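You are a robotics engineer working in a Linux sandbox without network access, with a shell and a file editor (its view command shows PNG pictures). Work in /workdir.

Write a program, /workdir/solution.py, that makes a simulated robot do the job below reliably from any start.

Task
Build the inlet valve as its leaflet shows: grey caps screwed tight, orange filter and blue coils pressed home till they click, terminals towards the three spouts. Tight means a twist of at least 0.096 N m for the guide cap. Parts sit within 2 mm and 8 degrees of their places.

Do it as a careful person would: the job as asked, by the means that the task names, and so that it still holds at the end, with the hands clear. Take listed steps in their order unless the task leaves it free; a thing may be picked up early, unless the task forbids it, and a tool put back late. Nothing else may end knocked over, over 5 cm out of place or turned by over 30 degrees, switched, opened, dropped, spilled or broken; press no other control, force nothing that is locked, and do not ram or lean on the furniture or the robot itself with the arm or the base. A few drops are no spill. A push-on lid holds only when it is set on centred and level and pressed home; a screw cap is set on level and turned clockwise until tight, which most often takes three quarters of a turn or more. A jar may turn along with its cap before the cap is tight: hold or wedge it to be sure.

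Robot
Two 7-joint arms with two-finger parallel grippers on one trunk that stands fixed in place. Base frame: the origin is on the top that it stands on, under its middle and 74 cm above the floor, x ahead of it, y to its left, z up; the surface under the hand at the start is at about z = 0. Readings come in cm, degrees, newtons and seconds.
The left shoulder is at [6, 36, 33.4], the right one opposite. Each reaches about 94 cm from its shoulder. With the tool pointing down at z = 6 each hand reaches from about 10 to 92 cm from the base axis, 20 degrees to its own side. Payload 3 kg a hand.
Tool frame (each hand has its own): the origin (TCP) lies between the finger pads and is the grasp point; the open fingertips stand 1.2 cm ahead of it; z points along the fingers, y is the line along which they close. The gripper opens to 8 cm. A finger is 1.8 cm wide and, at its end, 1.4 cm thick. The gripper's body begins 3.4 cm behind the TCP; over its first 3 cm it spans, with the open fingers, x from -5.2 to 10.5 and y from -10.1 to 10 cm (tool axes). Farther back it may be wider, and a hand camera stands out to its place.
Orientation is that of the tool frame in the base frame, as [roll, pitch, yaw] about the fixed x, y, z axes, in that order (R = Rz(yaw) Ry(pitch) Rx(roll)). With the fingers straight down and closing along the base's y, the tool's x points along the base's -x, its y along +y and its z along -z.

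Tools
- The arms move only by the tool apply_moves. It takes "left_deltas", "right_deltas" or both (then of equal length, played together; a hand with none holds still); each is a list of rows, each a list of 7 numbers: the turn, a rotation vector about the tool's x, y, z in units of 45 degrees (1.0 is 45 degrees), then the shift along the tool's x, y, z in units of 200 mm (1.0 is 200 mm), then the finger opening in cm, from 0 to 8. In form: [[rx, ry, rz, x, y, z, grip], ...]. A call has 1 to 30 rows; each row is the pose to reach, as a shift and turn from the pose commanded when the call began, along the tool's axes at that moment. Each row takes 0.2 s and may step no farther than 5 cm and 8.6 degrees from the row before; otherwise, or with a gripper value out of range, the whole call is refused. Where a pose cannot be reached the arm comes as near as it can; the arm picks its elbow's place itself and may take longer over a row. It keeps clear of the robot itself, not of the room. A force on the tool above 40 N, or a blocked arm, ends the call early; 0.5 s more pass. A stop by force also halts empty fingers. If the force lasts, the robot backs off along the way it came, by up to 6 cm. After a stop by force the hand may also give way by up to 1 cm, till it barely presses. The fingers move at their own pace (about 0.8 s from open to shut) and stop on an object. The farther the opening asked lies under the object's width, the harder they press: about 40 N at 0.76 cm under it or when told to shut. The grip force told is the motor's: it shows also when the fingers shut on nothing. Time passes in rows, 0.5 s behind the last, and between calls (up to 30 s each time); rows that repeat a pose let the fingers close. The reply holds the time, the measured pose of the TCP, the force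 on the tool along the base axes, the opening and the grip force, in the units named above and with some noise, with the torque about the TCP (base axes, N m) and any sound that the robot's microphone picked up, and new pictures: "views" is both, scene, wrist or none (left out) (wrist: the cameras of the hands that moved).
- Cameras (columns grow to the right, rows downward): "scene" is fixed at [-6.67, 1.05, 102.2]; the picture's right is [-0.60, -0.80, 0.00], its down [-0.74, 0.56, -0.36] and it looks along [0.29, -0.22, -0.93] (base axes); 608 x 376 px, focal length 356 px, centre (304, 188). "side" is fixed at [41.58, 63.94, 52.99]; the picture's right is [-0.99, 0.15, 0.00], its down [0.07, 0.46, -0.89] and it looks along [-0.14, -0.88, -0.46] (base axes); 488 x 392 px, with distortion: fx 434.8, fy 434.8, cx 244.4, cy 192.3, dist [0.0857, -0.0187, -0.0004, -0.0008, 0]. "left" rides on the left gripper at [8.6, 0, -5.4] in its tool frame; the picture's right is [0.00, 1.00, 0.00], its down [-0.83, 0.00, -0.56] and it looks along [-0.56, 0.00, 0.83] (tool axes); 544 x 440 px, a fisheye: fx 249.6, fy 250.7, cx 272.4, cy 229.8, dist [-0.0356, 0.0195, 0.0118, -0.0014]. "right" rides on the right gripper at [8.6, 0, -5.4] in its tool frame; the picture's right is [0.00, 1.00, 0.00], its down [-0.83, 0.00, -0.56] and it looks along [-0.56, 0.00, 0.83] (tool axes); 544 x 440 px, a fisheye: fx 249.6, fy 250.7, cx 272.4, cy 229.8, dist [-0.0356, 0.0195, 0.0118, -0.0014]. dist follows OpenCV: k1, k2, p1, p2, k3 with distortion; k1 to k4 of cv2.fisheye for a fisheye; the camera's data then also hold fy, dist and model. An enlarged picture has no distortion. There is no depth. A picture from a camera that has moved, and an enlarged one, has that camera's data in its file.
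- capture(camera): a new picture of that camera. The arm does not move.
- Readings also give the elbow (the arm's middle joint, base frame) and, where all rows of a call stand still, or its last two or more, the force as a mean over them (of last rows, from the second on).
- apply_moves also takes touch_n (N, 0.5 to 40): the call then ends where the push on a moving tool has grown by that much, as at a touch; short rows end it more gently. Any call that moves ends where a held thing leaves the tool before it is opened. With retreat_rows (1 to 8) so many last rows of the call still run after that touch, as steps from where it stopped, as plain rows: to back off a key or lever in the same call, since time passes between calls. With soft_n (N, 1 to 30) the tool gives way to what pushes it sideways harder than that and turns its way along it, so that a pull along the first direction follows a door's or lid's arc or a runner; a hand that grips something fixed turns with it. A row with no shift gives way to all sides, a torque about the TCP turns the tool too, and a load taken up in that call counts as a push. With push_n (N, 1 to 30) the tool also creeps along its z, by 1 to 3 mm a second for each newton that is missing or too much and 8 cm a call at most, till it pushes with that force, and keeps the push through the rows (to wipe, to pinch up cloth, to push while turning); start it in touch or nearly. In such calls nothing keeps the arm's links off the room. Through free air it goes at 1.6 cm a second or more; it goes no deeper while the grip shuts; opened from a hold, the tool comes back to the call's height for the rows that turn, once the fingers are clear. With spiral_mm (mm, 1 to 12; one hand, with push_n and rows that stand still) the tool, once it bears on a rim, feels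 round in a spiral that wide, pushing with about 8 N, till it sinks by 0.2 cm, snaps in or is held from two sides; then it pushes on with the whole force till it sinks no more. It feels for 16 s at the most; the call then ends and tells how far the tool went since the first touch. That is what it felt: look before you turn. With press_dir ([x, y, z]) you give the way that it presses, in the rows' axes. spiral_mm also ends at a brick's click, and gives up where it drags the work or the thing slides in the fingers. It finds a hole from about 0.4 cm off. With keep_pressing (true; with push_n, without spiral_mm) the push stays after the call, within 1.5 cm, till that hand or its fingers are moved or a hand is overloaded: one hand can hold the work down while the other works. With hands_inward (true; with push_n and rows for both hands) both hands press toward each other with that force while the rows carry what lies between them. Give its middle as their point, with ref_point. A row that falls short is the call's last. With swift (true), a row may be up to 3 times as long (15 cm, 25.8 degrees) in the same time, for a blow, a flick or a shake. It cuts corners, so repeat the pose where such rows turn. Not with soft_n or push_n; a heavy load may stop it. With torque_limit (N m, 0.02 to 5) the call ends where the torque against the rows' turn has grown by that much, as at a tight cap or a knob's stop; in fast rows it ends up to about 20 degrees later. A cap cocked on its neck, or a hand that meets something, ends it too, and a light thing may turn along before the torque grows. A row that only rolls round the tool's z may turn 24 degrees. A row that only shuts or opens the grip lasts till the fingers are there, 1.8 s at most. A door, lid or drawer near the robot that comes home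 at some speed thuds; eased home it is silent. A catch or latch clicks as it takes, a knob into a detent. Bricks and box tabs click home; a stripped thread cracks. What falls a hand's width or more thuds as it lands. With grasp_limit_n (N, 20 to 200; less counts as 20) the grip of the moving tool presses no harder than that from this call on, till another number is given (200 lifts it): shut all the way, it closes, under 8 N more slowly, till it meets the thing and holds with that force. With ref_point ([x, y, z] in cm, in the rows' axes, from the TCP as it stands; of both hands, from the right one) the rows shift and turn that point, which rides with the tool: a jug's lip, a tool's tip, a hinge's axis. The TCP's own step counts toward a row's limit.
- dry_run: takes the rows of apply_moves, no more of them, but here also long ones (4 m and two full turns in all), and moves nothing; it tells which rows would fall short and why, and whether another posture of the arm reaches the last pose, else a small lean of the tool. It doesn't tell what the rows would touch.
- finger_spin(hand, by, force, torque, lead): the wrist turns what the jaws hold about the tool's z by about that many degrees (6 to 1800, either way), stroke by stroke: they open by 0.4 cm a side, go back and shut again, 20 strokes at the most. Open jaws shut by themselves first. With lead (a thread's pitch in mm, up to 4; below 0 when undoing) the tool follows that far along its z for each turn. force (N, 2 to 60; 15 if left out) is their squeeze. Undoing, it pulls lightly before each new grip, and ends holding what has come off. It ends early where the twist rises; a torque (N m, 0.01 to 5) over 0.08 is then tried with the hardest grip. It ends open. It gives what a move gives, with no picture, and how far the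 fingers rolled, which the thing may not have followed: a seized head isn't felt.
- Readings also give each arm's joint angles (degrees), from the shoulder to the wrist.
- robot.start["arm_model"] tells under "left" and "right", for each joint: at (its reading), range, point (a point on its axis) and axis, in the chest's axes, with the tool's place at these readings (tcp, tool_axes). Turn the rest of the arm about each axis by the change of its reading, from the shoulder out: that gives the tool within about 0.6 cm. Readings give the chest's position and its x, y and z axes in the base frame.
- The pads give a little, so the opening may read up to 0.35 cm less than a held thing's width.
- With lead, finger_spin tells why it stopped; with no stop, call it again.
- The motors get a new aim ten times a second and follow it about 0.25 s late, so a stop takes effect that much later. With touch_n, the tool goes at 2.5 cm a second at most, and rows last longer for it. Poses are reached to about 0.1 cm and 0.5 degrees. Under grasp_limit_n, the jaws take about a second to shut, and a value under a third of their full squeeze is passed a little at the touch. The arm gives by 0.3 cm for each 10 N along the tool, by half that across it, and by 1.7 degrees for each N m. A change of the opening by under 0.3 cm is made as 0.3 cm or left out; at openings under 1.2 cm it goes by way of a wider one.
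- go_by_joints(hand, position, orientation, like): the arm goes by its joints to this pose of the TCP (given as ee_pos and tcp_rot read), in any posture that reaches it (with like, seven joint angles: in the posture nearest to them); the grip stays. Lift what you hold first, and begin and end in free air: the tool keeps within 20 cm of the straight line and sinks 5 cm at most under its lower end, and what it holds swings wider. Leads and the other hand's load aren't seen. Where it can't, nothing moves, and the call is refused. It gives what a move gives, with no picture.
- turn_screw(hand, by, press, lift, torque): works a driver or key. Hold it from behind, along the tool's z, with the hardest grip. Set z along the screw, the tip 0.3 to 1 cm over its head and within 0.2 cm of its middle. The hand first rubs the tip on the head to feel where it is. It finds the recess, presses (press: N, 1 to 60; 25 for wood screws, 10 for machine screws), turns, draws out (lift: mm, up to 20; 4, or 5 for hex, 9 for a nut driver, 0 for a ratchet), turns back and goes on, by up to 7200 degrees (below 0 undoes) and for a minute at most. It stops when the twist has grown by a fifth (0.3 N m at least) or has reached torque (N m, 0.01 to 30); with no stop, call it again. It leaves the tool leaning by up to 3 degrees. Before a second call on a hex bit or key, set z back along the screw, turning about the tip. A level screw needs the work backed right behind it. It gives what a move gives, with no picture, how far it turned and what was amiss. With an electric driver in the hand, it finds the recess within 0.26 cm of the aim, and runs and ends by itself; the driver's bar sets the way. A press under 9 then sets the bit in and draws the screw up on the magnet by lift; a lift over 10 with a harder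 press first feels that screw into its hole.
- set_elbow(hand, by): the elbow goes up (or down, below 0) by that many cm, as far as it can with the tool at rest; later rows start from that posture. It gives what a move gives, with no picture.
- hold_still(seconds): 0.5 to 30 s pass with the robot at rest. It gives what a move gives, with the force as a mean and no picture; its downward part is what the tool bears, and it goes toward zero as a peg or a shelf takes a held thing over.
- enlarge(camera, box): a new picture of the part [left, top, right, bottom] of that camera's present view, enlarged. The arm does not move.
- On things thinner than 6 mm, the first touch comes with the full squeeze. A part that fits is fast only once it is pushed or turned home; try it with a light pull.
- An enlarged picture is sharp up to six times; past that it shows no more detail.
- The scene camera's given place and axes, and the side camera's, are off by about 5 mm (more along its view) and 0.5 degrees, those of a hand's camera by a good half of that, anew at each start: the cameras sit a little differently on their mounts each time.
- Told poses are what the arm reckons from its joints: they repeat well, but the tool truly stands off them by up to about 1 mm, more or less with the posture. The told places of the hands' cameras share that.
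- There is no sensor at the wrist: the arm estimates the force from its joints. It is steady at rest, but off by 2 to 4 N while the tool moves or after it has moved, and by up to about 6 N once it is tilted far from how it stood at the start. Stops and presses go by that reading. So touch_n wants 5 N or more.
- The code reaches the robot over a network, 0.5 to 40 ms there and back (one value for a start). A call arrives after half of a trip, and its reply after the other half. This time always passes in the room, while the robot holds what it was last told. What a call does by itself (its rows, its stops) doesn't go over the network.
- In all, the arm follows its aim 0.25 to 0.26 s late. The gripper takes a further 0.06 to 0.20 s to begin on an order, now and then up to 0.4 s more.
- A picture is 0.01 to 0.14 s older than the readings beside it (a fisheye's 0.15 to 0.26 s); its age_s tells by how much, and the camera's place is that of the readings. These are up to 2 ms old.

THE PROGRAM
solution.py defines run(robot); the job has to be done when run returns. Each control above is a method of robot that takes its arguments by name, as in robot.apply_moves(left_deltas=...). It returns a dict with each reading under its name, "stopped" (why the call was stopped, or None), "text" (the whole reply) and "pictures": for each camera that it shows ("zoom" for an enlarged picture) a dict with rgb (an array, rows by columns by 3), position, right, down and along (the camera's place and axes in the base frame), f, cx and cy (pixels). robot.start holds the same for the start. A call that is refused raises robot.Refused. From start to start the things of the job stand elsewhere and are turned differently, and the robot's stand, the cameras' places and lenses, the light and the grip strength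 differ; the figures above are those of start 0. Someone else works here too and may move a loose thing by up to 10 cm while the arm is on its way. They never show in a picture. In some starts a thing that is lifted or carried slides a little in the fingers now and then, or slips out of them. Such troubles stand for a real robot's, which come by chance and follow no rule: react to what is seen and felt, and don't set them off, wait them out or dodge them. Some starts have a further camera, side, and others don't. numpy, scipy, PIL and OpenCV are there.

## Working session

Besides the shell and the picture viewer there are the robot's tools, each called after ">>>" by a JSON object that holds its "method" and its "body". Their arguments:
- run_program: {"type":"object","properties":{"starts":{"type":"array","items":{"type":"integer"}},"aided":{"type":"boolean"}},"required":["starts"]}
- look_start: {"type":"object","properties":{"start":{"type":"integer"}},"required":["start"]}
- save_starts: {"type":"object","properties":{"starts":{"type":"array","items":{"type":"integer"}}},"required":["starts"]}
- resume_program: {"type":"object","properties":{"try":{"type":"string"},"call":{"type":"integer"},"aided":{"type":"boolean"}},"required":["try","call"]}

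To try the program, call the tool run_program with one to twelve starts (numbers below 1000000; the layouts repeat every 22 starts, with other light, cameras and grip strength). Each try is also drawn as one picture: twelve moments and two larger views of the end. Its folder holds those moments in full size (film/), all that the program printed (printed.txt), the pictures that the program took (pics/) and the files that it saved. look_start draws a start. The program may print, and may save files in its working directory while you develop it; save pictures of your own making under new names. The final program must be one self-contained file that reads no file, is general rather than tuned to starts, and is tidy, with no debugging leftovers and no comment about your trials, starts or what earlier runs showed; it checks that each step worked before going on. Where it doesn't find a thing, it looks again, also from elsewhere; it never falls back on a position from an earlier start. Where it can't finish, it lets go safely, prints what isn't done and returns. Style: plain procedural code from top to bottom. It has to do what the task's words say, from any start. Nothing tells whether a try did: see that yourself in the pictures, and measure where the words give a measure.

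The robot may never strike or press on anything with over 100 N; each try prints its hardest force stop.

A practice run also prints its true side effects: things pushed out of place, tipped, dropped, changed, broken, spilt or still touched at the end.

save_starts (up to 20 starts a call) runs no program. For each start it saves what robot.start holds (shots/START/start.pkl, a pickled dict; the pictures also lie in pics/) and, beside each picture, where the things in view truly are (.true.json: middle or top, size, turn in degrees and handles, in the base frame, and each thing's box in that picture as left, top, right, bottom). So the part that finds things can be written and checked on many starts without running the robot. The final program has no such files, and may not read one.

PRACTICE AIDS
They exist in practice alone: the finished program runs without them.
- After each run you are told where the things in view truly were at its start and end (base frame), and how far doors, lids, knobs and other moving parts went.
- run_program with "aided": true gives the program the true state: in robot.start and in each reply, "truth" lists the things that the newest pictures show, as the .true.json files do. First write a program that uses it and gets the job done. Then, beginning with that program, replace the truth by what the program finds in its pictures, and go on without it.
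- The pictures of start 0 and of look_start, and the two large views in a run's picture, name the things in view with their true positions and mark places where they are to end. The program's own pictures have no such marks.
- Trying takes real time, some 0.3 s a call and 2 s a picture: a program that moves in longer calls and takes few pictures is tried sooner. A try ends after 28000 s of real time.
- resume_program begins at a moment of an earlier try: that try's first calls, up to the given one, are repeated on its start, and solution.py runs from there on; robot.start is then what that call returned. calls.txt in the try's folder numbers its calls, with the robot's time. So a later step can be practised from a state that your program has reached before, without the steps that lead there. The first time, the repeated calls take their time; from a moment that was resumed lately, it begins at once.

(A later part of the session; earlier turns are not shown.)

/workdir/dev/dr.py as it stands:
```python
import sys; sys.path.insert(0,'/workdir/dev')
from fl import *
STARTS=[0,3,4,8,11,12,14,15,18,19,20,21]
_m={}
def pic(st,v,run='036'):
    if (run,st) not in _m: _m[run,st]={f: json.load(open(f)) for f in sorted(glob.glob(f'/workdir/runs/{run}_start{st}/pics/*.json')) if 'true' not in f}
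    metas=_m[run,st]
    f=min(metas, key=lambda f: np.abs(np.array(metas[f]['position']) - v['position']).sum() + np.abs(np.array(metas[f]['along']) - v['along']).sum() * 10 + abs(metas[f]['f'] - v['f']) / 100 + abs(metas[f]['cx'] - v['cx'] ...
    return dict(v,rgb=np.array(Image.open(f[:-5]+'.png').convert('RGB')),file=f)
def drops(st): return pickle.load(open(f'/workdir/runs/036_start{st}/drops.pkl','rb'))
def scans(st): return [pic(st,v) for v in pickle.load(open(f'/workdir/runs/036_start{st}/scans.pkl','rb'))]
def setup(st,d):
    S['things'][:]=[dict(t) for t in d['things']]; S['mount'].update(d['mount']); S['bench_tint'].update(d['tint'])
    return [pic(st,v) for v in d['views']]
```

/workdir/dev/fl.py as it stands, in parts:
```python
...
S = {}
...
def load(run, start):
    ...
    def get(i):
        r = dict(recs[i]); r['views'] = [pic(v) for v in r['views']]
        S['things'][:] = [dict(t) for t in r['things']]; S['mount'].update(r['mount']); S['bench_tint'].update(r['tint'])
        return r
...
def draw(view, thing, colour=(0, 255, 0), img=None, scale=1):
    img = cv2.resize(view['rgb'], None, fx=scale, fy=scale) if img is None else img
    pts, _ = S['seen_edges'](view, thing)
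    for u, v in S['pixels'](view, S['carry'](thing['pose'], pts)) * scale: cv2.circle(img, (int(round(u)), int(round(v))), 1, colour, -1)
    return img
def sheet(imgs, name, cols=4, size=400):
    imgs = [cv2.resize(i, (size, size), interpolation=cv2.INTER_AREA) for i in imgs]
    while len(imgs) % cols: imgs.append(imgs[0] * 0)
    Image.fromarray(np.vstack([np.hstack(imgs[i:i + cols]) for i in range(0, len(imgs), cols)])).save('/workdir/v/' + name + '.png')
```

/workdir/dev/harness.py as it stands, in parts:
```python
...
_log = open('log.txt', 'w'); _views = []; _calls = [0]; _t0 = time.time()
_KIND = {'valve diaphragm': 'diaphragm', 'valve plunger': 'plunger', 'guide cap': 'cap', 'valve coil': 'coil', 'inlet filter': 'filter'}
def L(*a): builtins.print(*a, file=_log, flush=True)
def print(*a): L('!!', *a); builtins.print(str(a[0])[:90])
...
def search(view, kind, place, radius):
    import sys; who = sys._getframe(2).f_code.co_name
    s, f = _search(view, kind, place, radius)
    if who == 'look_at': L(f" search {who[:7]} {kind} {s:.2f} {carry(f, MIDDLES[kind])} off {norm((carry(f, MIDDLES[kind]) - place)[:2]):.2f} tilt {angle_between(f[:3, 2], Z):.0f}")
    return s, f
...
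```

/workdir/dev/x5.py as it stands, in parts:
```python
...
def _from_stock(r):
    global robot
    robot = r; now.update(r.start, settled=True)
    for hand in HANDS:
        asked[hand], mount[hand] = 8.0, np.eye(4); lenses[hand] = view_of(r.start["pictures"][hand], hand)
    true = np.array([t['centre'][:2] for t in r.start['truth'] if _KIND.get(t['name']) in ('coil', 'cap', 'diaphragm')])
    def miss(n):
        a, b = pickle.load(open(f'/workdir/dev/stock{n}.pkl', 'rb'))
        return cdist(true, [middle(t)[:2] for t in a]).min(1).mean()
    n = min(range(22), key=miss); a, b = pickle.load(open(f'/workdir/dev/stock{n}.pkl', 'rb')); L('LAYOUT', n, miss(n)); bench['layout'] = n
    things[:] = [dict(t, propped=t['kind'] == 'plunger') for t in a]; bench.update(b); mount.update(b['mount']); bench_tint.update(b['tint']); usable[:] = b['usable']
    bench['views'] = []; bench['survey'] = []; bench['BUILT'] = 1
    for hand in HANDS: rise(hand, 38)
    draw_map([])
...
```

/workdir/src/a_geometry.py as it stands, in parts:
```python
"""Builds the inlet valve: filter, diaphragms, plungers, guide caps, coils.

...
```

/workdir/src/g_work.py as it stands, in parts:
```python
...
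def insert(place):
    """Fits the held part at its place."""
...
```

```bash
cd /workdir; cat > dev/exl.py <<'E'
import sys; sys.path.insert(0,'/workdir/dev')
from dr import *
_E={}
def exam(run,n,i):
    if (run,n) not in _E: _E[run,n]=pickle.load(open(f'/workdir/runs/{run}_start{n}/exams.pkl','rb'))
    if i is None: return _E[run,n]
    e=_E[run,n][i]; S['things'][:]=[dict(t) for t in e['things']]; S['mount'].update(e['mount']); S['bench_tint'].update(e['tint'])
    return e,[pic(n,v,run) for v in e.get('views',e.get('scan'))]
if __name__=='__main__':
    ims=[]
    for a in sys.argv[2:]:
        e,V=exam(sys.argv[1],*map(int,a.split('/'))); ims+=[draw(v,e['result']) for v in V]
    sheet(ims,'a',4,340)
E
python dev/exl.py 041 3/18 12/11 15/12 19/17 0/7 14/11 19/30 19/22
```

```text
(no output)
```

View /workdir/v/a.png

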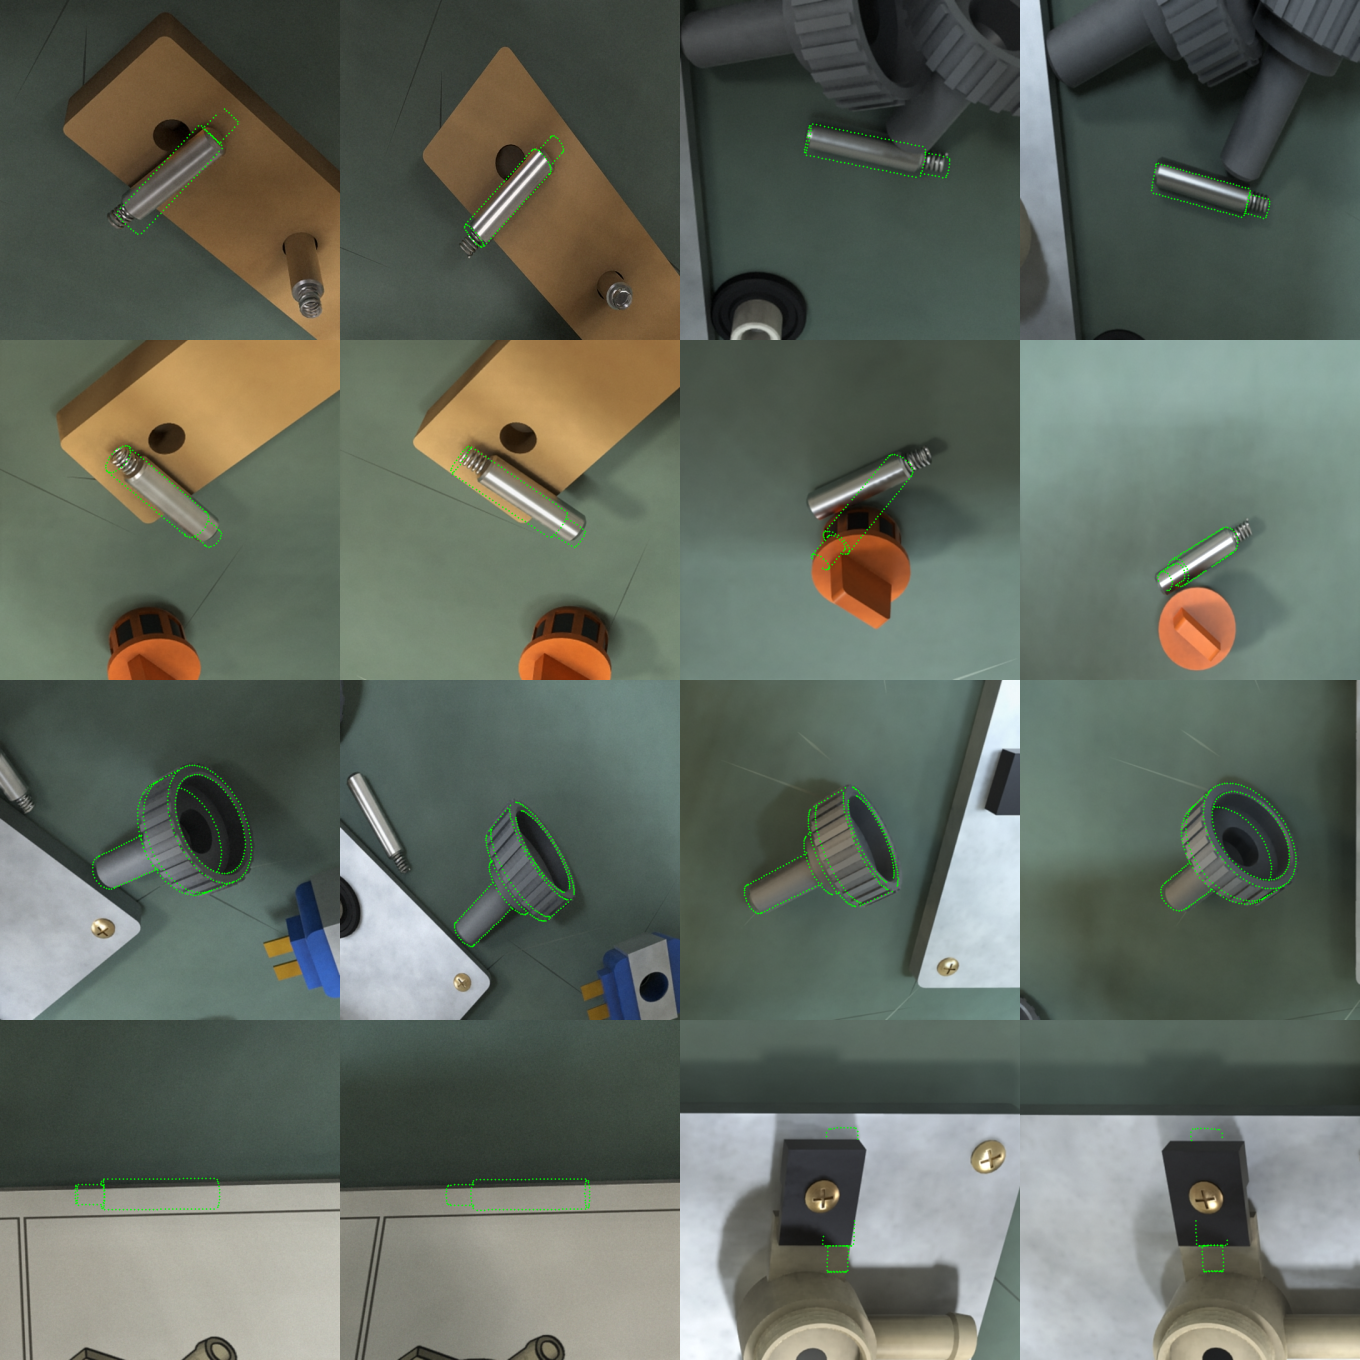

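```bash
cd /workdir; cat > dev/exset.py <<'E'
"""all examinations with labels -> /tmp/exset.pkl"""
import sys; sys.path.insert(0,'/workdir/dev')
from exl import *
K={'valve diaphragm':'diaphragm','valve plunger':'plunger','guide cap':'cap','valve coil':'coil','inlet filter':'filter'}
rows=[]
for d in sorted(glob.glob('/workdir/runs/0*/exams.pkl')):
    run,n=d.split('/')[3].split('_start'); n=int(n)
    if run not in ('038','041'): continue
    cands=[]; log=open(d[:-9]+'log.txt').read()
    import re
    for i,e in enumerate(exam(run,n,None)):
        if 'scan' in e:
            line=re.search(r'^CAND\[%d\].*'%i,log,re.M).group(0)
            cands=[(float(s),np.array(p.split(),float)) for s,p in re.findall(r'(\d\.\d\d)\[([^\]]*)\]',line)]; continue
        kind=e['kind']; at=S['carry'](e['frames'][0],S['MIDDLES'][kind])
        known=[S['middle'](t) for t in e['things'] if t['kind']==kind]
        T=[t for t in e['truth'] or [] if K.get(t['name'])==kind and all(np.linalg.norm(np.array(t['centre'])-k)>0.9 for k in known)]
        T=[t for t in T if min(np.linalg.norm(np.array(t['centre'])-S['carry'](f,S['MIDDLES'][kind])) for f in e['frames'])<(1.3 if len(e['frames'])>1 else 0.7)]
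        m=max([s for s,p in cands if np.linalg.norm(p-at[:2])<0.15] or [0]) if len(e['frames'])>1 else 0
        rows.append(dict(run=run,n=n,i=i,kind=kind,true=T[0] if T else None,match=m,share=e['result']['share'],hole=len(e['frames'])==1))
pickle.dump(rows,open('/tmp/exset.pkl','wb'))
for k in K.values():
    for lab in (1,0):
        R=[r for r in rows if r['kind']==k and bool(r['true'])==lab and (lab or r['run']=='041' and not r['hole'])]
        print(k,lab,len(R),' '.join('%.2f/%.2f'%(r['match'],r['share']) for r in sorted(R,key=lambda r:r['share']*(1 if lab else -1))[:14]).replace('0.','.'))
E
python dev/exset.py
```

```text
diaphragm 1 32 .70/.64 .91/.69 .70/.69 .68/.76 .93/.80 .71/.80 .95/.81 .79/.81 .00/.83 .96/.84 .95/.84 .69/.85 .91/.85 .93/.85
diaphragm 0 0 
plunger 1 41 .75/.23 .65/.28 .75/.35 .72/.45 .86/.48 .63/.48 .67/.52 .71/.54 .76/.54 .73/.56 .79/.60 .70/.62 .00/.63 .77/.63
plunger 0 74 .75/.82 .70/.60 .70/.58 .71/.54 .74/.54 .71/.54 .71/.53 .73/.53 .75/.53 .70/.53 .57/.52 .55/.52 .60/.52 .56/.52
cap 1 11 .76/.33 .86/.42 .78/.43 .80/.45 .81/.46 .83/.49 .76/.50 .71/.54 .68/.55 .80/.57 .73/.58
cap 0 2 .64/.26 .70/.09
coil 1 10 .89/.78 .90/.80 .88/.80 .89/.81 .81/.82 .88/.83 .81/.85 .87/.85 .87/.85 .89/.89
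coil 0 0 
filter 1 17 .66/.29 .74/.69 .83/.72 .76/.72 .70/.73 .81/.73 .89/.79 .87/.82 .83/.83 .75/.84 1.02/.85 .98/.85 .73/.85 .95/.87
filter 0 0 
```

```bash
cd /workdir && wc -l src/*.py && cat mk.sh && ls dev | head -80
```

```text
   334 src/a_geometry.py
   367 src/b_motion.py
    57 src/c_camera.py
   285 src/d_vision.py
   174 src/e_survey.py
   325 src/f_plan.py
   133 src/f_seek.py
   443 src/g_work.py
  2118 total
#!/bin/sh
cd /workdir; cat src/*.py "$@" > solution.py; python -m pyflakes solution.py 2>/dev/null | grep -v "redefinition" | head; python -c "import ast;ast.parse(open('/workdir/solution.py').read())"
collect.py
diag.py
dr.py
dry.py
e2.py
e3.py
ed.py
exl.py
exset.py
fl.py
hard.py
hardlist.py
harness.py
layouts.pkl
legs.py
lib.py
maps.py
mk2.sh
mock.py
mock0.py
mounts.pkl
mounts2.pkl
names.py
ov.py
ref3.py
slides.py
st.py
stages.py
stock0.pkl
stock1.pkl
stock10.pkl
stock11.pkl
stock12.pkl
stock13.pkl
stock14.pkl
stock15.pkl
stock16.pkl
stock17.pkl
stock18.pkl
stock19.pkl
stock2.pkl
stock20.pkl
stock21.pkl
stock3.pkl
stock4.pkl
stock5.pkl
stock6.pkl
stock7.pkl
stock8.pkl
stock9.pkl
stuck.py
tint19.py
tints.py
why.py
x1.py
x2.py
x3.py
x4.py
x5.py
```

```bash
cd /workdir && cat src/f_seek.py
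```

```text
# ---------------------------------------------------------------- looking for a part that has fallen or been moved

FAINT_MATCH = 0.55
LEAST_SHARE, SURE_SHARE = 0.45, 0.58
BASELINES = [[(3, 0, 0), (-8, 0, 0)]] + [[(ahead, -4.5, 0), (ahead, 4.5, 0)] for ahead in (-2, 4, -8)]


def empty_holes(kind):
    """The poses of a part in the free places of the valve and of the rack."""
    holes = [home_of(place) for place in PLACES if place[0] == kind]
    holes += [all_of("rack")[0]["pose"] @ pose(hole) for hole in RACK_HOLES if kind == "plunger"]
    return [hole for hole in holes if not any(norm(part["pose"][:3, 3] - hole[:3, 3]) < 1.5 for part in all_of(kind))]


def gap_to_things(kind, frame):
    return min(gap_between(SHAPES[kind], HULLS[kind], frame, thing) for thing in things)


def at_rest(kind, frame):
    """Whether a pose is near one in which a part rests on the bench, the plate or the rack, and if so that pose."""
    centre, axis, level = carry(frame, MIDDLES[kind]), frame[:3, 2], 0
    for base in all_of("valve") + all_of("rack"):
        if distances(SHAPES[base["kind"]], carry(inv(base["pose"]), (*centre[:2], 0.5)))[0] < 0:
            level = SHAPES[base["kind"]][0, 7]
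    tilts = [180] + [angle_between(attitude[:3, 2], Z) for attitude, _ in RESTS[kind]]
    axes = [(turn(Z, heading(axis)) @ turn(Y, tilt))[:3, 2] for tilt in set(np.round(tilts, 1))]
    righting = turn_onto(axis, max(axes, key=lambda rest: dot(rest, axis)))
    rested = raised(resting(kind, righting @ pose(axes=frame[:3, :3]), centre), level)
    near = norm(spin_of(righting)) < 7 and norm(carry(rested, MIDDLES[kind]) - centre) < 0.35
    return near, rested if near else frame


def poses_like(view, kind, frame):
    """The poses that a match may stand for: in several attitudes, on the bench or on something nearer to the camera."""
    place, unlike = carry(frame, MIDDLES[kind]), [frame]
    for _, match in matches(view, kind, place, 0.8, RESTS[kind] + PROPPED):
        if len(unlike) < 7 and all(angle_between(match[:3, 2], known[:3, 2]) > 25 for known in unlike):
            unlike.append(match)
    sight = unit(camera_of(view)[:3, 3] - place)
    lifted = [pose(far * sight) @ match for match in unlike for far in np.arange(0.8, 10, 0.8)]
    return unlike + [match for match in lifted if gap_to_things(kind, match) < 0.3]


def look_again(survey):
    """Takes pictures of the survey once more, and returns what has changed in them."""
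    hand = survey[0]["hand"]
    set_opening(hand, 8.0)
    travel(hand, survey[0]["posture"])
    return [changes_in(close_view(hand, earlier["aim"], 16), earlier) for earlier in survey]


def suspected_poses(kind):
    """For one place after another, the likeliest first: the poses that a missing part may have there, and how
    well it matches a change on the bench."""
    last = bench.pop("last seen", middle(all_of("valve")[0]))[:2]
    holes = sorted(empty_holes(kind), key=lambda hole: norm(hole[:2, 3] - last))
    while holes and norm(holes[0][:2, 3] - last) < 3:
        yield [holes.pop(0)], 0
    pairs = sorted(zip(bench["survey"][::2], bench["survey"][1::2]), key=lambda pair: norm(pair[0]["told"][:2, 3] - last))
    visited = []
    for pair, post in [(pair, None) for pair in pairs] + [(None, post) for post in [last, *OTHER_POSTS]]:
        views = (attempted(look_again, pair) or []) if pair else scan([post])
        limit = len(visited) + 3
        for score, frame, view in likely_matches(kind, views):
            place = carry(frame, MIDDLES[kind])
            if (score > (FAINT_MATCH if pair else GOOD_MATCH + 0.1) and len(visited) < limit
                    and all(norm(place - known) > 1.2 for known in visited)):
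                visited.append(place)
                yield poses_like(view, kind, frame), score if pair else 0
        while holes and pair is pairs[-1]:
            yield [holes.pop(0)], 0


def two_views(place, radius):
    """Two pictures of a place from close by, taken some way apart."""
    options = [dict(cost=abs(height - HOVER) / 3 + (hand != usable[0]) + number, hand=hand,
                    way=[pose((*place[:2], height)) @ pointing_down(yaw) @ pose(shift) for shift in shifts])
               for hand in usable for height in (*HOVERS, 20) for yaw in range(0, 360, 45)
               for number, shifts in enumerate(BASELINES)]
    post = cheapest(options, lambda act: add_way(act, [(0, act["way"])]))
    if post is None:
        return None
    set_opening(post["hand"], 8.0)
    travel(post["hand"], post["posture"])
    first = close_view(post["hand"], place, radius)
    move(post["hand"], post["way"][1])
    return [first, close_view(post["hand"], place, radius)]


def doubt_about(part):
    """How unlikely a part's pose is: in the air, sunk into something, or where grasps have failed before."""
    kind, centre = part["kind"], middle(part)
    in_hole = any(norm(hole[:2, 3] - part["pose"][:2, 3]) < 0.3 for hole in empty_holes(kind)) and tilt_of(part) < 20
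    gap, lowest = gap_to_things(kind, part["pose"]), carry(part["pose"], HULLS[kind])[:, 2].min()
    known = any(norm(centre - middle(thing)) < 1.5 * HALVES[kind].min() for thing in all_of(kind))
    failed = sum(norm(goal[:3, 3] - centre) < 2.5 for goal in unfinished)
    return (known + 0.3 * (lowest < -0.4 or gap < -0.35 and not in_hole) + 0.02 * failed
            + 0.15 * (gap > 0.25 and not at_rest(kind, part["pose"])[0]))


def examine(kind, frames):
    """Fits a part from each of these poses to two close pictures, and returns the best with its share of edges met."""
    parts = [dict(kind=kind, pose=frame, propped=True) for frame in frames]
    views = attempted(two_views, np.mean([middle(part) for part in parts], axis=0), RADII[kind] + 2)
    if views is None:
        return None
    for part in parts:
        share = fit(views, part, (0.4, 0.4, 0.4, 12, 12, 12), widths=(0.35, 0.25, 0.18, 0.12, 0.07, 0.04, 0.03))
        part["share"] = share - doubt_about(part)
        part["merit"] = part["share"] * len(seen_edges(views[0], part)[0]) ** 0.3
    part = max(parts, key=lambda part: part["merit"])
    if tilt_of(part) < 5:
        centre = pose(middle(part))
        part["pose"] = centre @ turn_onto(part["pose"][:3, 2], Z) @ inv(centre) @ part["pose"]
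    return dict(part, pose=at_rest(kind, part["pose"])[1])


def look_for(kind):
    """Looks for a missing part: in the holes that it was over, wherever the bench has changed, then from elsewhere."""
    best = dict(share=LEAST_SHARE)
    for frames, match in suspected_poses(kind):
        part = examine(kind, frames) or dict(kind=kind, pose=frames[0], share=match - 0.15)
        if part["share"] > (best["share"] if match else max(best["share"], SURE_SHARE)):
            best = part
        if best["share"] > SURE_SHARE:
            break
    if "pose" not in best:
        given_up.add(kind)
        raise Trouble(f"a {kind} is nowhere to be seen")
    things.append(best)
    draw_map(bench["views"])
```

```bash
cd /workdir && cat src/d_vision.py
```

```text
# ---------------------------------------------------------------- colours and edges

def tints(view):
    """For each pixel its brightness, how green and how warm it is, all as logarithms."""
    red, green, blue = np.moveaxis(np.log(cv2.GaussianBlur(view["rgb"].astype(np.float32), (0, 0), 1.2) + 4), -1, 0)
    return green, green - (red + blue) / 2, (red - blue) / 2


def learn_bench_tint(view):
    """Takes the tint of the bench from a wide view: it is the greenest of the common ones."""
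    bright, green, warm = tints(view)
    green = np.where(bright > 3.4, green, -1)
    levels = np.arange(-0.1, 0.3, 0.005)
    shares = np.array([np.mean(np.abs(green - level) < 0.015) for level in levels])
    common = (shares == ndimage.maximum_filter1d(shares, 9)) & (shares > 0.08 * shares.max())
    chosen = np.abs(green - levels[common].max()) < 0.04
    bench_tint[view["hand"]] = np.median(green[chosen]), np.median(warm[chosen])


def above(values, limit, softness):
    return 0.5 + 0.5 * np.tanh((values - limit) / softness)


def colour_map(view, colour):
    """How much each pixel looks like a colour; PLAIN is anything but the bench."""
    if "colours" not in view:
        bright, green, warm = tints(view)
        warm = warm - bench_tint[view["hand"]][1]
        green = green - bench_tint[view["hand"]][0] - 0.1 * warm
        blue, reddish = above(-warm, 0.17, 0.05), above(warm, 0.26, 0.04)
        pale = (1 - blue) * (1 - reddish)
        top = pale * above(-np.abs(green - 0.02), -0.07, 0.02) * above(bright, 3.0, 0.2)
        share = cv2.blur(top, (91, 91)) + 1e-3
        bright = bright - (cv2.blur(top * bright, (91, 91)) + 1e-3 * np.median(bright)) / share
        orange = reddish * above(-green, 0.14, 0.05)
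        light = above(bright, 0.4, 0.15)
        maps = [1 - top, (pale - top) * (1 - light), (1 - top) * above(-bright, 0.35, 0.2),
                (pale - top) * above(bright, 0.15, 0.15), orange, blue, reddish - orange, top]
        view["colours"] = [(255 * layer).astype(np.uint8) for layer in maps]
    return view["colours"][colour] / np.float32(255)


def painted_over(mask, view, covered, line):
    """A picture's mask, set wherever it shows these things and in a line of some width around each."""
    for thing in covered:
        hull = cv2.convexHull(pixels(view, carry(thing["pose"], HULLS[thing["kind"]])).round().astype(np.int32))
        cv2.fillConvexPoly(mask, hull, 1)
        cv2.polylines(mask, [hull], True, 1, line)
    return mask


def changes_in(view, earlier):
    """A picture in which the fixtures and foreign things of an earlier one from the same place count as bench."""
    camera, (rows, columns) = camera_of(view), np.indices(view["rgb"].shape[:2])
    rays = np.dstack([columns - view["cx"], rows - view["cy"], np.full(rows.shape, view["f"])]) @ camera[:3, :3].T
    places = pixels(earlier, camera[:3, 3] - rays * camera[2, 3] / rays[..., 2:])
    free = painted_over((colour_map(earlier, BENCH) > 0.5).astype(np.uint8), earlier, bench["laid out"], 15)
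    before, free = sample(earlier["rgb"], places), sample(cv2.erode(free, np.ones((7, 7))), places) > 0
    covered, near = cv2.erode(before.max(-1), np.ones((7, 7))) > 0, np.ones((3, 3))
    new, old = (np.log(cv2.GaussianBlur(rgb.astype(np.float32), (0, 0), 1) + 12) for rgb in (view["rgb"], before))
    new -= cv2.medianBlur(np.clip(128 + 100 * (new - old) * covered[..., None], 0, 255).astype(np.uint8), 101) / 100 - 1.28
    change = covered * above(norm(new - np.clip(new, cv2.erode(old, near), cv2.dilate(old, near)), axis=-1), 0.18, 0.08)
    maps = [change * np.maximum(colour_map(view, colour), 0.3) for colour in range(BENCH)] + [1 - change]
    return dict(view, colours=[(255 * np.where(free, colour_map(view, colour), layer)).astype(np.uint8)
                               for colour, layer in enumerate(maps)])


def slopes(view, scale, blur):
    """The picture's gradients across and down, for brightness and tint."""
    small = cv2.resize(view["rgb"].astype(np.float32), None, fx=scale, fy=scale, interpolation=cv2.INTER_AREA)
    logs = np.log(cv2.GaussianBlur(small, (0, 0), blur) + 12)
    mean = logs.mean(-1, keepdims=True)
    mixed = mean + 2.5 * (logs - mean)
    return cv2.Sobel(mixed, -1, 1, 0, scale=1 / 8), cv2.Sobel(mixed, -1, 0, 1, scale=1 / 8)


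def edge_maps(view, scale):
    """How plainly an edge passes near each pixel, for eight directions."""
    across, down = slopes(view, scale, 0.6)
    xx, xy, yy = dot(across, across), dot(across, down), dot(down, down)
    total = xx + yy + 2 * np.median(xx + yy) + 0.04 ** 2
    maps = [np.maximum((xx - yy) * np.cos(a) + 2 * xy * np.sin(a), 0) / total for a in np.arange(8) * np.pi / 4]
    return np.stack([cv2.GaussianBlur(layer.astype(np.float32) ** 2, (0, 0), 0.7) for layer in maps])


# ---------------------------------------------------------------- what a thing looks like

def hidden(points, eye, solids):
    """Which points the solids hide from the eye."""
    ways, gone = unit(eye - points), np.full(len(points), 0.04)
    covered, open_rays = np.zeros(len(points), bool), np.arange(len(points))
    for least_step in np.linspace(0.04, 0.35, 36):
        if not len(open_rays):
            break
        gaps = distances(solids, points[open_rays] + gone[open_rays, None] * ways[open_rays]).min(-1)
        covered[open_rays] = gaps < -0.012
        gone[open_rays] += np.maximum(gaps, least_step)
        open_rays = open_rays[(gaps >= -0.012) & (gone[open_rays] < 12)]
    return covered


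def outline(kind, eye, spacing):
    """The points and directions of the edges that are seen of a thing from a place in its own frame."""
    solids = SHAPES[kind][SHAPES[kind][:, 8] != ROUGH]
    rows = [edges_of(solids, spacing)]
    for x, y, hx, hy, radius, _, foot, top, _ in solids:
        away = np.hypot(eye[0] - x, eye[1] - y)
        if 0 < radius < away:
            for a in np.arctan2(eye[1] - y, eye[0] - x) + np.array([-1, 1]) * np.arccos(radius / away):
                c, s = np.cos(a), np.sin(a)
                rows.append([(x + radius * c + hx * np.sign(c), y + radius * s + hy * np.sign(s), z, 0, 0, 1)
                             for z in spread(foot, top, spacing)])
    rows = np.vstack(rows)
    rows = rows[np.abs(dot(rows[:, 3:], unit(eye - rows[:, :3]))) < 0.93]
    rows = rows[~hidden(rows[:, :3], eye, SHAPES[kind])]
    return rows[:, :3], rows[:, 3:]


@lru_cache(maxsize=1000)
def template(kind, eye):
    """A thing as seen from a place: its outline, and points of its faces and around it with their colours."""
    eye, size = np.array(eye), RADII[kind]
    toward = unit(MIDDLES[kind] - eye)
    side = unit(np.cross(toward, (0.3, 0.5, 0.81)))
    grid = np.linspace(-1.3 * size, 1.3 * size, 22)
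    plane = (MIDDLES[kind] + grid[:, None, None] * side + grid[:, None] * np.cross(toward, side)).reshape(-1, 3)
    ways = unit(plane - eye)
    points, nearest = plane - 1.3 * size * ways, np.full(len(plane), np.inf)
    for _ in range(20):
        gaps = distances(SHAPES[kind], points)
        nearest = np.minimum(nearest, gaps.min(1))
        points = points + ways * np.clip(gaps.min(1), 0, size)[:, None]
    face, ring = nearest < 0.03, (nearest > 0.08 * size) & (nearest < 0.3 * size)
    colours = np.concatenate([SHAPES[kind][gaps.argmin(1)[face], 8] % ROUGH, np.full(ring.sum(), BENCH)])
    weights = np.concatenate([np.full(face.sum(), 0.35 / face.sum()), np.full(ring.sum(), 0.25 / ring.sum())])
    return *outline(kind, eye, 0.12 * np.sqrt(size) + 0.02 * size), np.vstack([points[face], plane[ring]]), colours, weights


def attitudes_of(*rests):
    """For each tilt about y, roll about the thing's axis, range of yaw and handicap: the attitudes."""
    return [(turn(Z, yaw) @ turn(Y, tilt) @ turn(Z, roll), handicap)
            for tilt, roll, yaws, handicap in rests for yaw in range(0, yaws, 10)]


RESTS = {"filter": attitudes_of((0, 0, 180, 0), (109, 0, 360, 0.05), (127, 90, 360, 0.05),
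                                *[(79, roll, 360, 0.05) for roll in (0, 45, 90, 135)]),
         "diaphragm": attitudes_of((0, 0, 1, 0), (121, 0, 360, 0.05), (180, 0, 1, 0.05)),
         "plunger": attitudes_of((0, 0, 1, 0.05), (90, 0, 360, 0.05)),
         "cap": attitudes_of((0, 0, 1, 0), (110.5, 0, 360, 0), (95, 0, 360, 0.02)),
         "coil": attitudes_of((0, 0, 360, 0), (90, 90, 360, 0.05), (90, -90, 360, 0.05), (90, 180, 360, 0.05)),
         "rack": [(turn(Z, yaw), 0) for yaw in range(-90, 90, 5)],
         "valve": [(turn(Z, yaw), 0) for yaw in range(0, 360, 4)]}
PROPPED = attitudes_of(*[(tilt, 0, 360, 0.08) for tilt in (20, 40, 60, 75, 105, 135, 155)], (180, 0, 360, 0.08))


def normals_of(view, points, ways):
    """Where edge points show in a picture, and the directions across the edge there."""
    places = pixels(view, points)
    along = unit(pixels(view, points + 0.01 * ways) - places)
    return places, np.column_stack([along[:, 1], -along[:, 0]])


def matches(view, kind, place, radius, attitudes):
    """For each attitude the score and pose of the best match for a thing on the bench near a place, the best first."""
    eye = camera_of(view)[:3, 3]
    place = np.array([place[0], place[1], HALVES[kind].min()])
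    rate = (pixels(view, place + np.array([X, Y])) - pixels(view, place)).T
    zoom = np.sqrt(abs(np.linalg.det(rate)))
    scale = min(1.0, round(16 / np.sqrt(RADII[kind]) / zoom, 1) or 0.1)
    half = int(radius * zoom * scale) + 1
    colours = [cv2.resize(colour_map(view, colour), None, fx=scale, fy=scale, interpolation=cv2.INTER_AREA)
               for colour in range(ROUGH)]
    padded = np.pad(np.vstack([colours, edge_maps(view, scale)]), [(0, 0)] + [(2 * half + 1, 2 * half + 1)] * 2)
    windows = np.lib.stride_tricks.sliding_window_view(padded, (2 * half + 1, 2 * half + 1), axis=(1, 2))
    results = []
    for attitude, handicap in attitudes:
        frame = resting(kind, attitude, place)
        towards = unit(carry(inv(frame), eye) - MIDDLES[kind])
        seen_from = MIDDLES[kind] + unit(np.round(towards * min(7, 14 / RADII[kind]))) * 2 ** (round(2 * np.log2(norm(eye - place))) / 2)
        points, ways, faces, colours, weights = template(kind, tuple(seen_from))
        places, normals = normals_of(view, carry(frame, points), ways @ frame[:3, :3].T)
        layers = np.concatenate([8 + np.round(np.arctan2(normals[:, 1], normals[:, 0]) * 8 / np.pi) % 8, colours])
        places = (np.vstack([places, pixels(view, carry(frame, faces))]) + 0.5) * scale + half + 1
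        u, v = np.clip(places, 0, np.array(windows.shape[2:0:-1]) - 1).astype(int).T
        weights = np.concatenate([np.full(len(points), 0.6 / len(points)), weights]).astype(np.float32)
        scores = np.tensordot(weights, windows[layers.astype(int), v, u], 1) - handicap
        shift = (np.array(np.unravel_index(scores.argmax(), scores.shape))[::-1] - half) / scale
        results.append((scores.max(), pose((*np.linalg.solve(rate, shift), 0)) @ frame))
    return sorted(results, key=lambda result: -result[0])


def search(view, kind, place, radius):
    """The score and pose of the best match for a thing that rests on the bench within a radius of a place."""
    return matches(view, kind, place, radius, RESTS[kind])[0]


# ---------------------------------------------------------------- fitting a thing to its edges

def edge_offsets(view, places, normals, width):
    """How far along each normal the likeliest edge lies, and how much it is trusted."""
    offsets = np.linspace(-2.5, 2.5, 41) * width
    along = np.column_stack([-normals[:, 1], normals[:, 0]])
    probes = places[:, None] + offsets[:, None] * normals[:, None]
    found = sum(sample(view["slopes"], probes + step * along[:, None]) for step in (-2, 0, 2)) / 3
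    across, down = found[..., :3], found[..., 3:]
    strength = norm(across * normals[:, None, :1] + down * normals[:, None, 1:], axis=-1)
    aslant = norm(across * along[:, None, :1] + down * along[:, None, 1:], axis=-1)
    before, here, after = strength[:, :-2], strength[:, 1:-1], strength[:, 2:]
    plain = (here > before) & (here >= after) & (here > 2 * aslant[:, 1:-1]) & (here > view["grain"])
    appeal = plain * np.sqrt(here) * np.exp(-0.5 * (offsets[1:-1] / width) ** 2)
    chosen = np.arange(len(places)), appeal.argmax(1)
    peak = 0.5 * (before - after)[chosen] / np.minimum((before - 2 * here + after)[chosen], -1e-9)
    trust = plain[chosen] * np.minimum(1, here[chosen] / (5 * view["grain"]))
    return offsets[1:-1][chosen[1]] + np.clip(peak, -1, 1) * width / 8, trust


def seen_edges(view, thing):
    """The edges of a thing that a picture shows, with the gripper and the things around it in the way."""
    eye, kind = camera_of(view)[:3, 3], thing["kind"]
    points, ways = outline(kind, carry(inv(thing["pose"]), eye), 0.07 * np.sqrt(RADII[kind]))
    placed = carry(thing["pose"], points)
    places = pixels(view, placed)
    shown = ((places > 3) & (places < np.array(view["rgb"].shape[1::-1]) - 4)).all(1)
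    covers = [(hand_solids(view["opening"])[:7], view["tool"])] + [
        (SHAPES[near["kind"]], near["pose"]) for near in things
        if near is not thing and norm(middle(near) - middle(thing)) < RADII[kind] + RADII[near["kind"]] + 2]
    for solids, frame in covers:
        shown[shown] = ~hidden(carry(inv(frame), placed[shown]), carry(inv(frame), eye), solids)
    return points[shown], ways[shown]


def small_change(values):
    return pose(values[:3]) @ turn(values[3:], 1)


def fit(views, thing, leeways, widths=(0.2, 0.12, 0.07, 0.04, 0.03), axes=np.eye(3), camera_leeways=(0,) * 6):
    """Moves a thing's pose onto its edges in the pictures and tells what share of them is then met.

    The leeways are how far it is likely to be off in shift and turn along the given axes. With camera
    leeways the mount of the camera is fitted too.
    """
    hand, pivot = views[0]["hand"], pose(middle(thing), axes)
    local, first_mount = inv(pivot) @ thing["pose"], mount[hand]
    sizes = np.array([*leeways, *camera_leeways], float)
    steps = 0.01 * np.diag(sizes)[sizes > 0]
    values = np.zeros(len(sizes))
    views = [dict(view, slopes=np.dstack(slopes(view, 1, 1.2))) for view in views]
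    views = [dict(view, grain=2 * np.median(norm(view["slopes"], axis=-1)) + 0.004) for view in views]

    def placed(trial):
        return pivot @ small_change(trial[:6]) @ local, first_mount @ small_change(trial[6:])

    for number, width in enumerate(widths):
        if number % 3 == 0:
            edges = [seen_edges(view, thing) for view in views]
        for _ in range(3):
            trials = [placed(values + step) for step in steps]
            rates, misses, trusts = [], [], []
            for view, (points, ways) in zip(views, edges):
                zoom = view["f"] / norm(pivot[:3, 3] - view["told"][:3, 3])
                band = max(width * zoom, 1.2)
                places, normals = normals_of(view, carry(thing["pose"], points), ways @ thing["pose"][:3, :3].T)
                offsets, trust = edge_offsets(view, places, normals, band)
                rates.append(np.transpose([dot(pixels(view, carry(frame, points), view["told"] @ lens) - places, normals)
                                           for frame, lens in trials]) / (0.01 * band))
                misses.append(offsets / band)
                trusts.append(trust)
            rates, misses, trusts = map(np.concatenate, (rates, misses, trusts))
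            weighted = rates.T * 0.3 * trusts / (1 + (misses / 0.7) ** 2)
            values = values + 100 * steps.T @ np.linalg.solve(weighted @ rates + np.eye(len(steps)),
                                                              weighted @ misses - values[sizes > 0] / sizes[sizes > 0])
            thing["pose"], mount[hand] = placed(values)
    return np.sum((trusts > 0) & (np.abs(misses) < 1.3)) / (len(misses) + 5)


def best_fit(view, thing, shifts, leeways, **options):
    """The share and the pose of the best of the fits that begin with the thing shifted so; the first is favoured."""
    first, results = thing["pose"], []
    for shift in shifts:
        thing["pose"] = pose(shift) @ first
        results.append((fit([view], thing, leeways, **options), thing["pose"]))
    thing["pose"] = first
    return max(results, key=lambda result: result[0] - 0.1 * norm(result[1][:3, 3] - first[:3, 3]))
```

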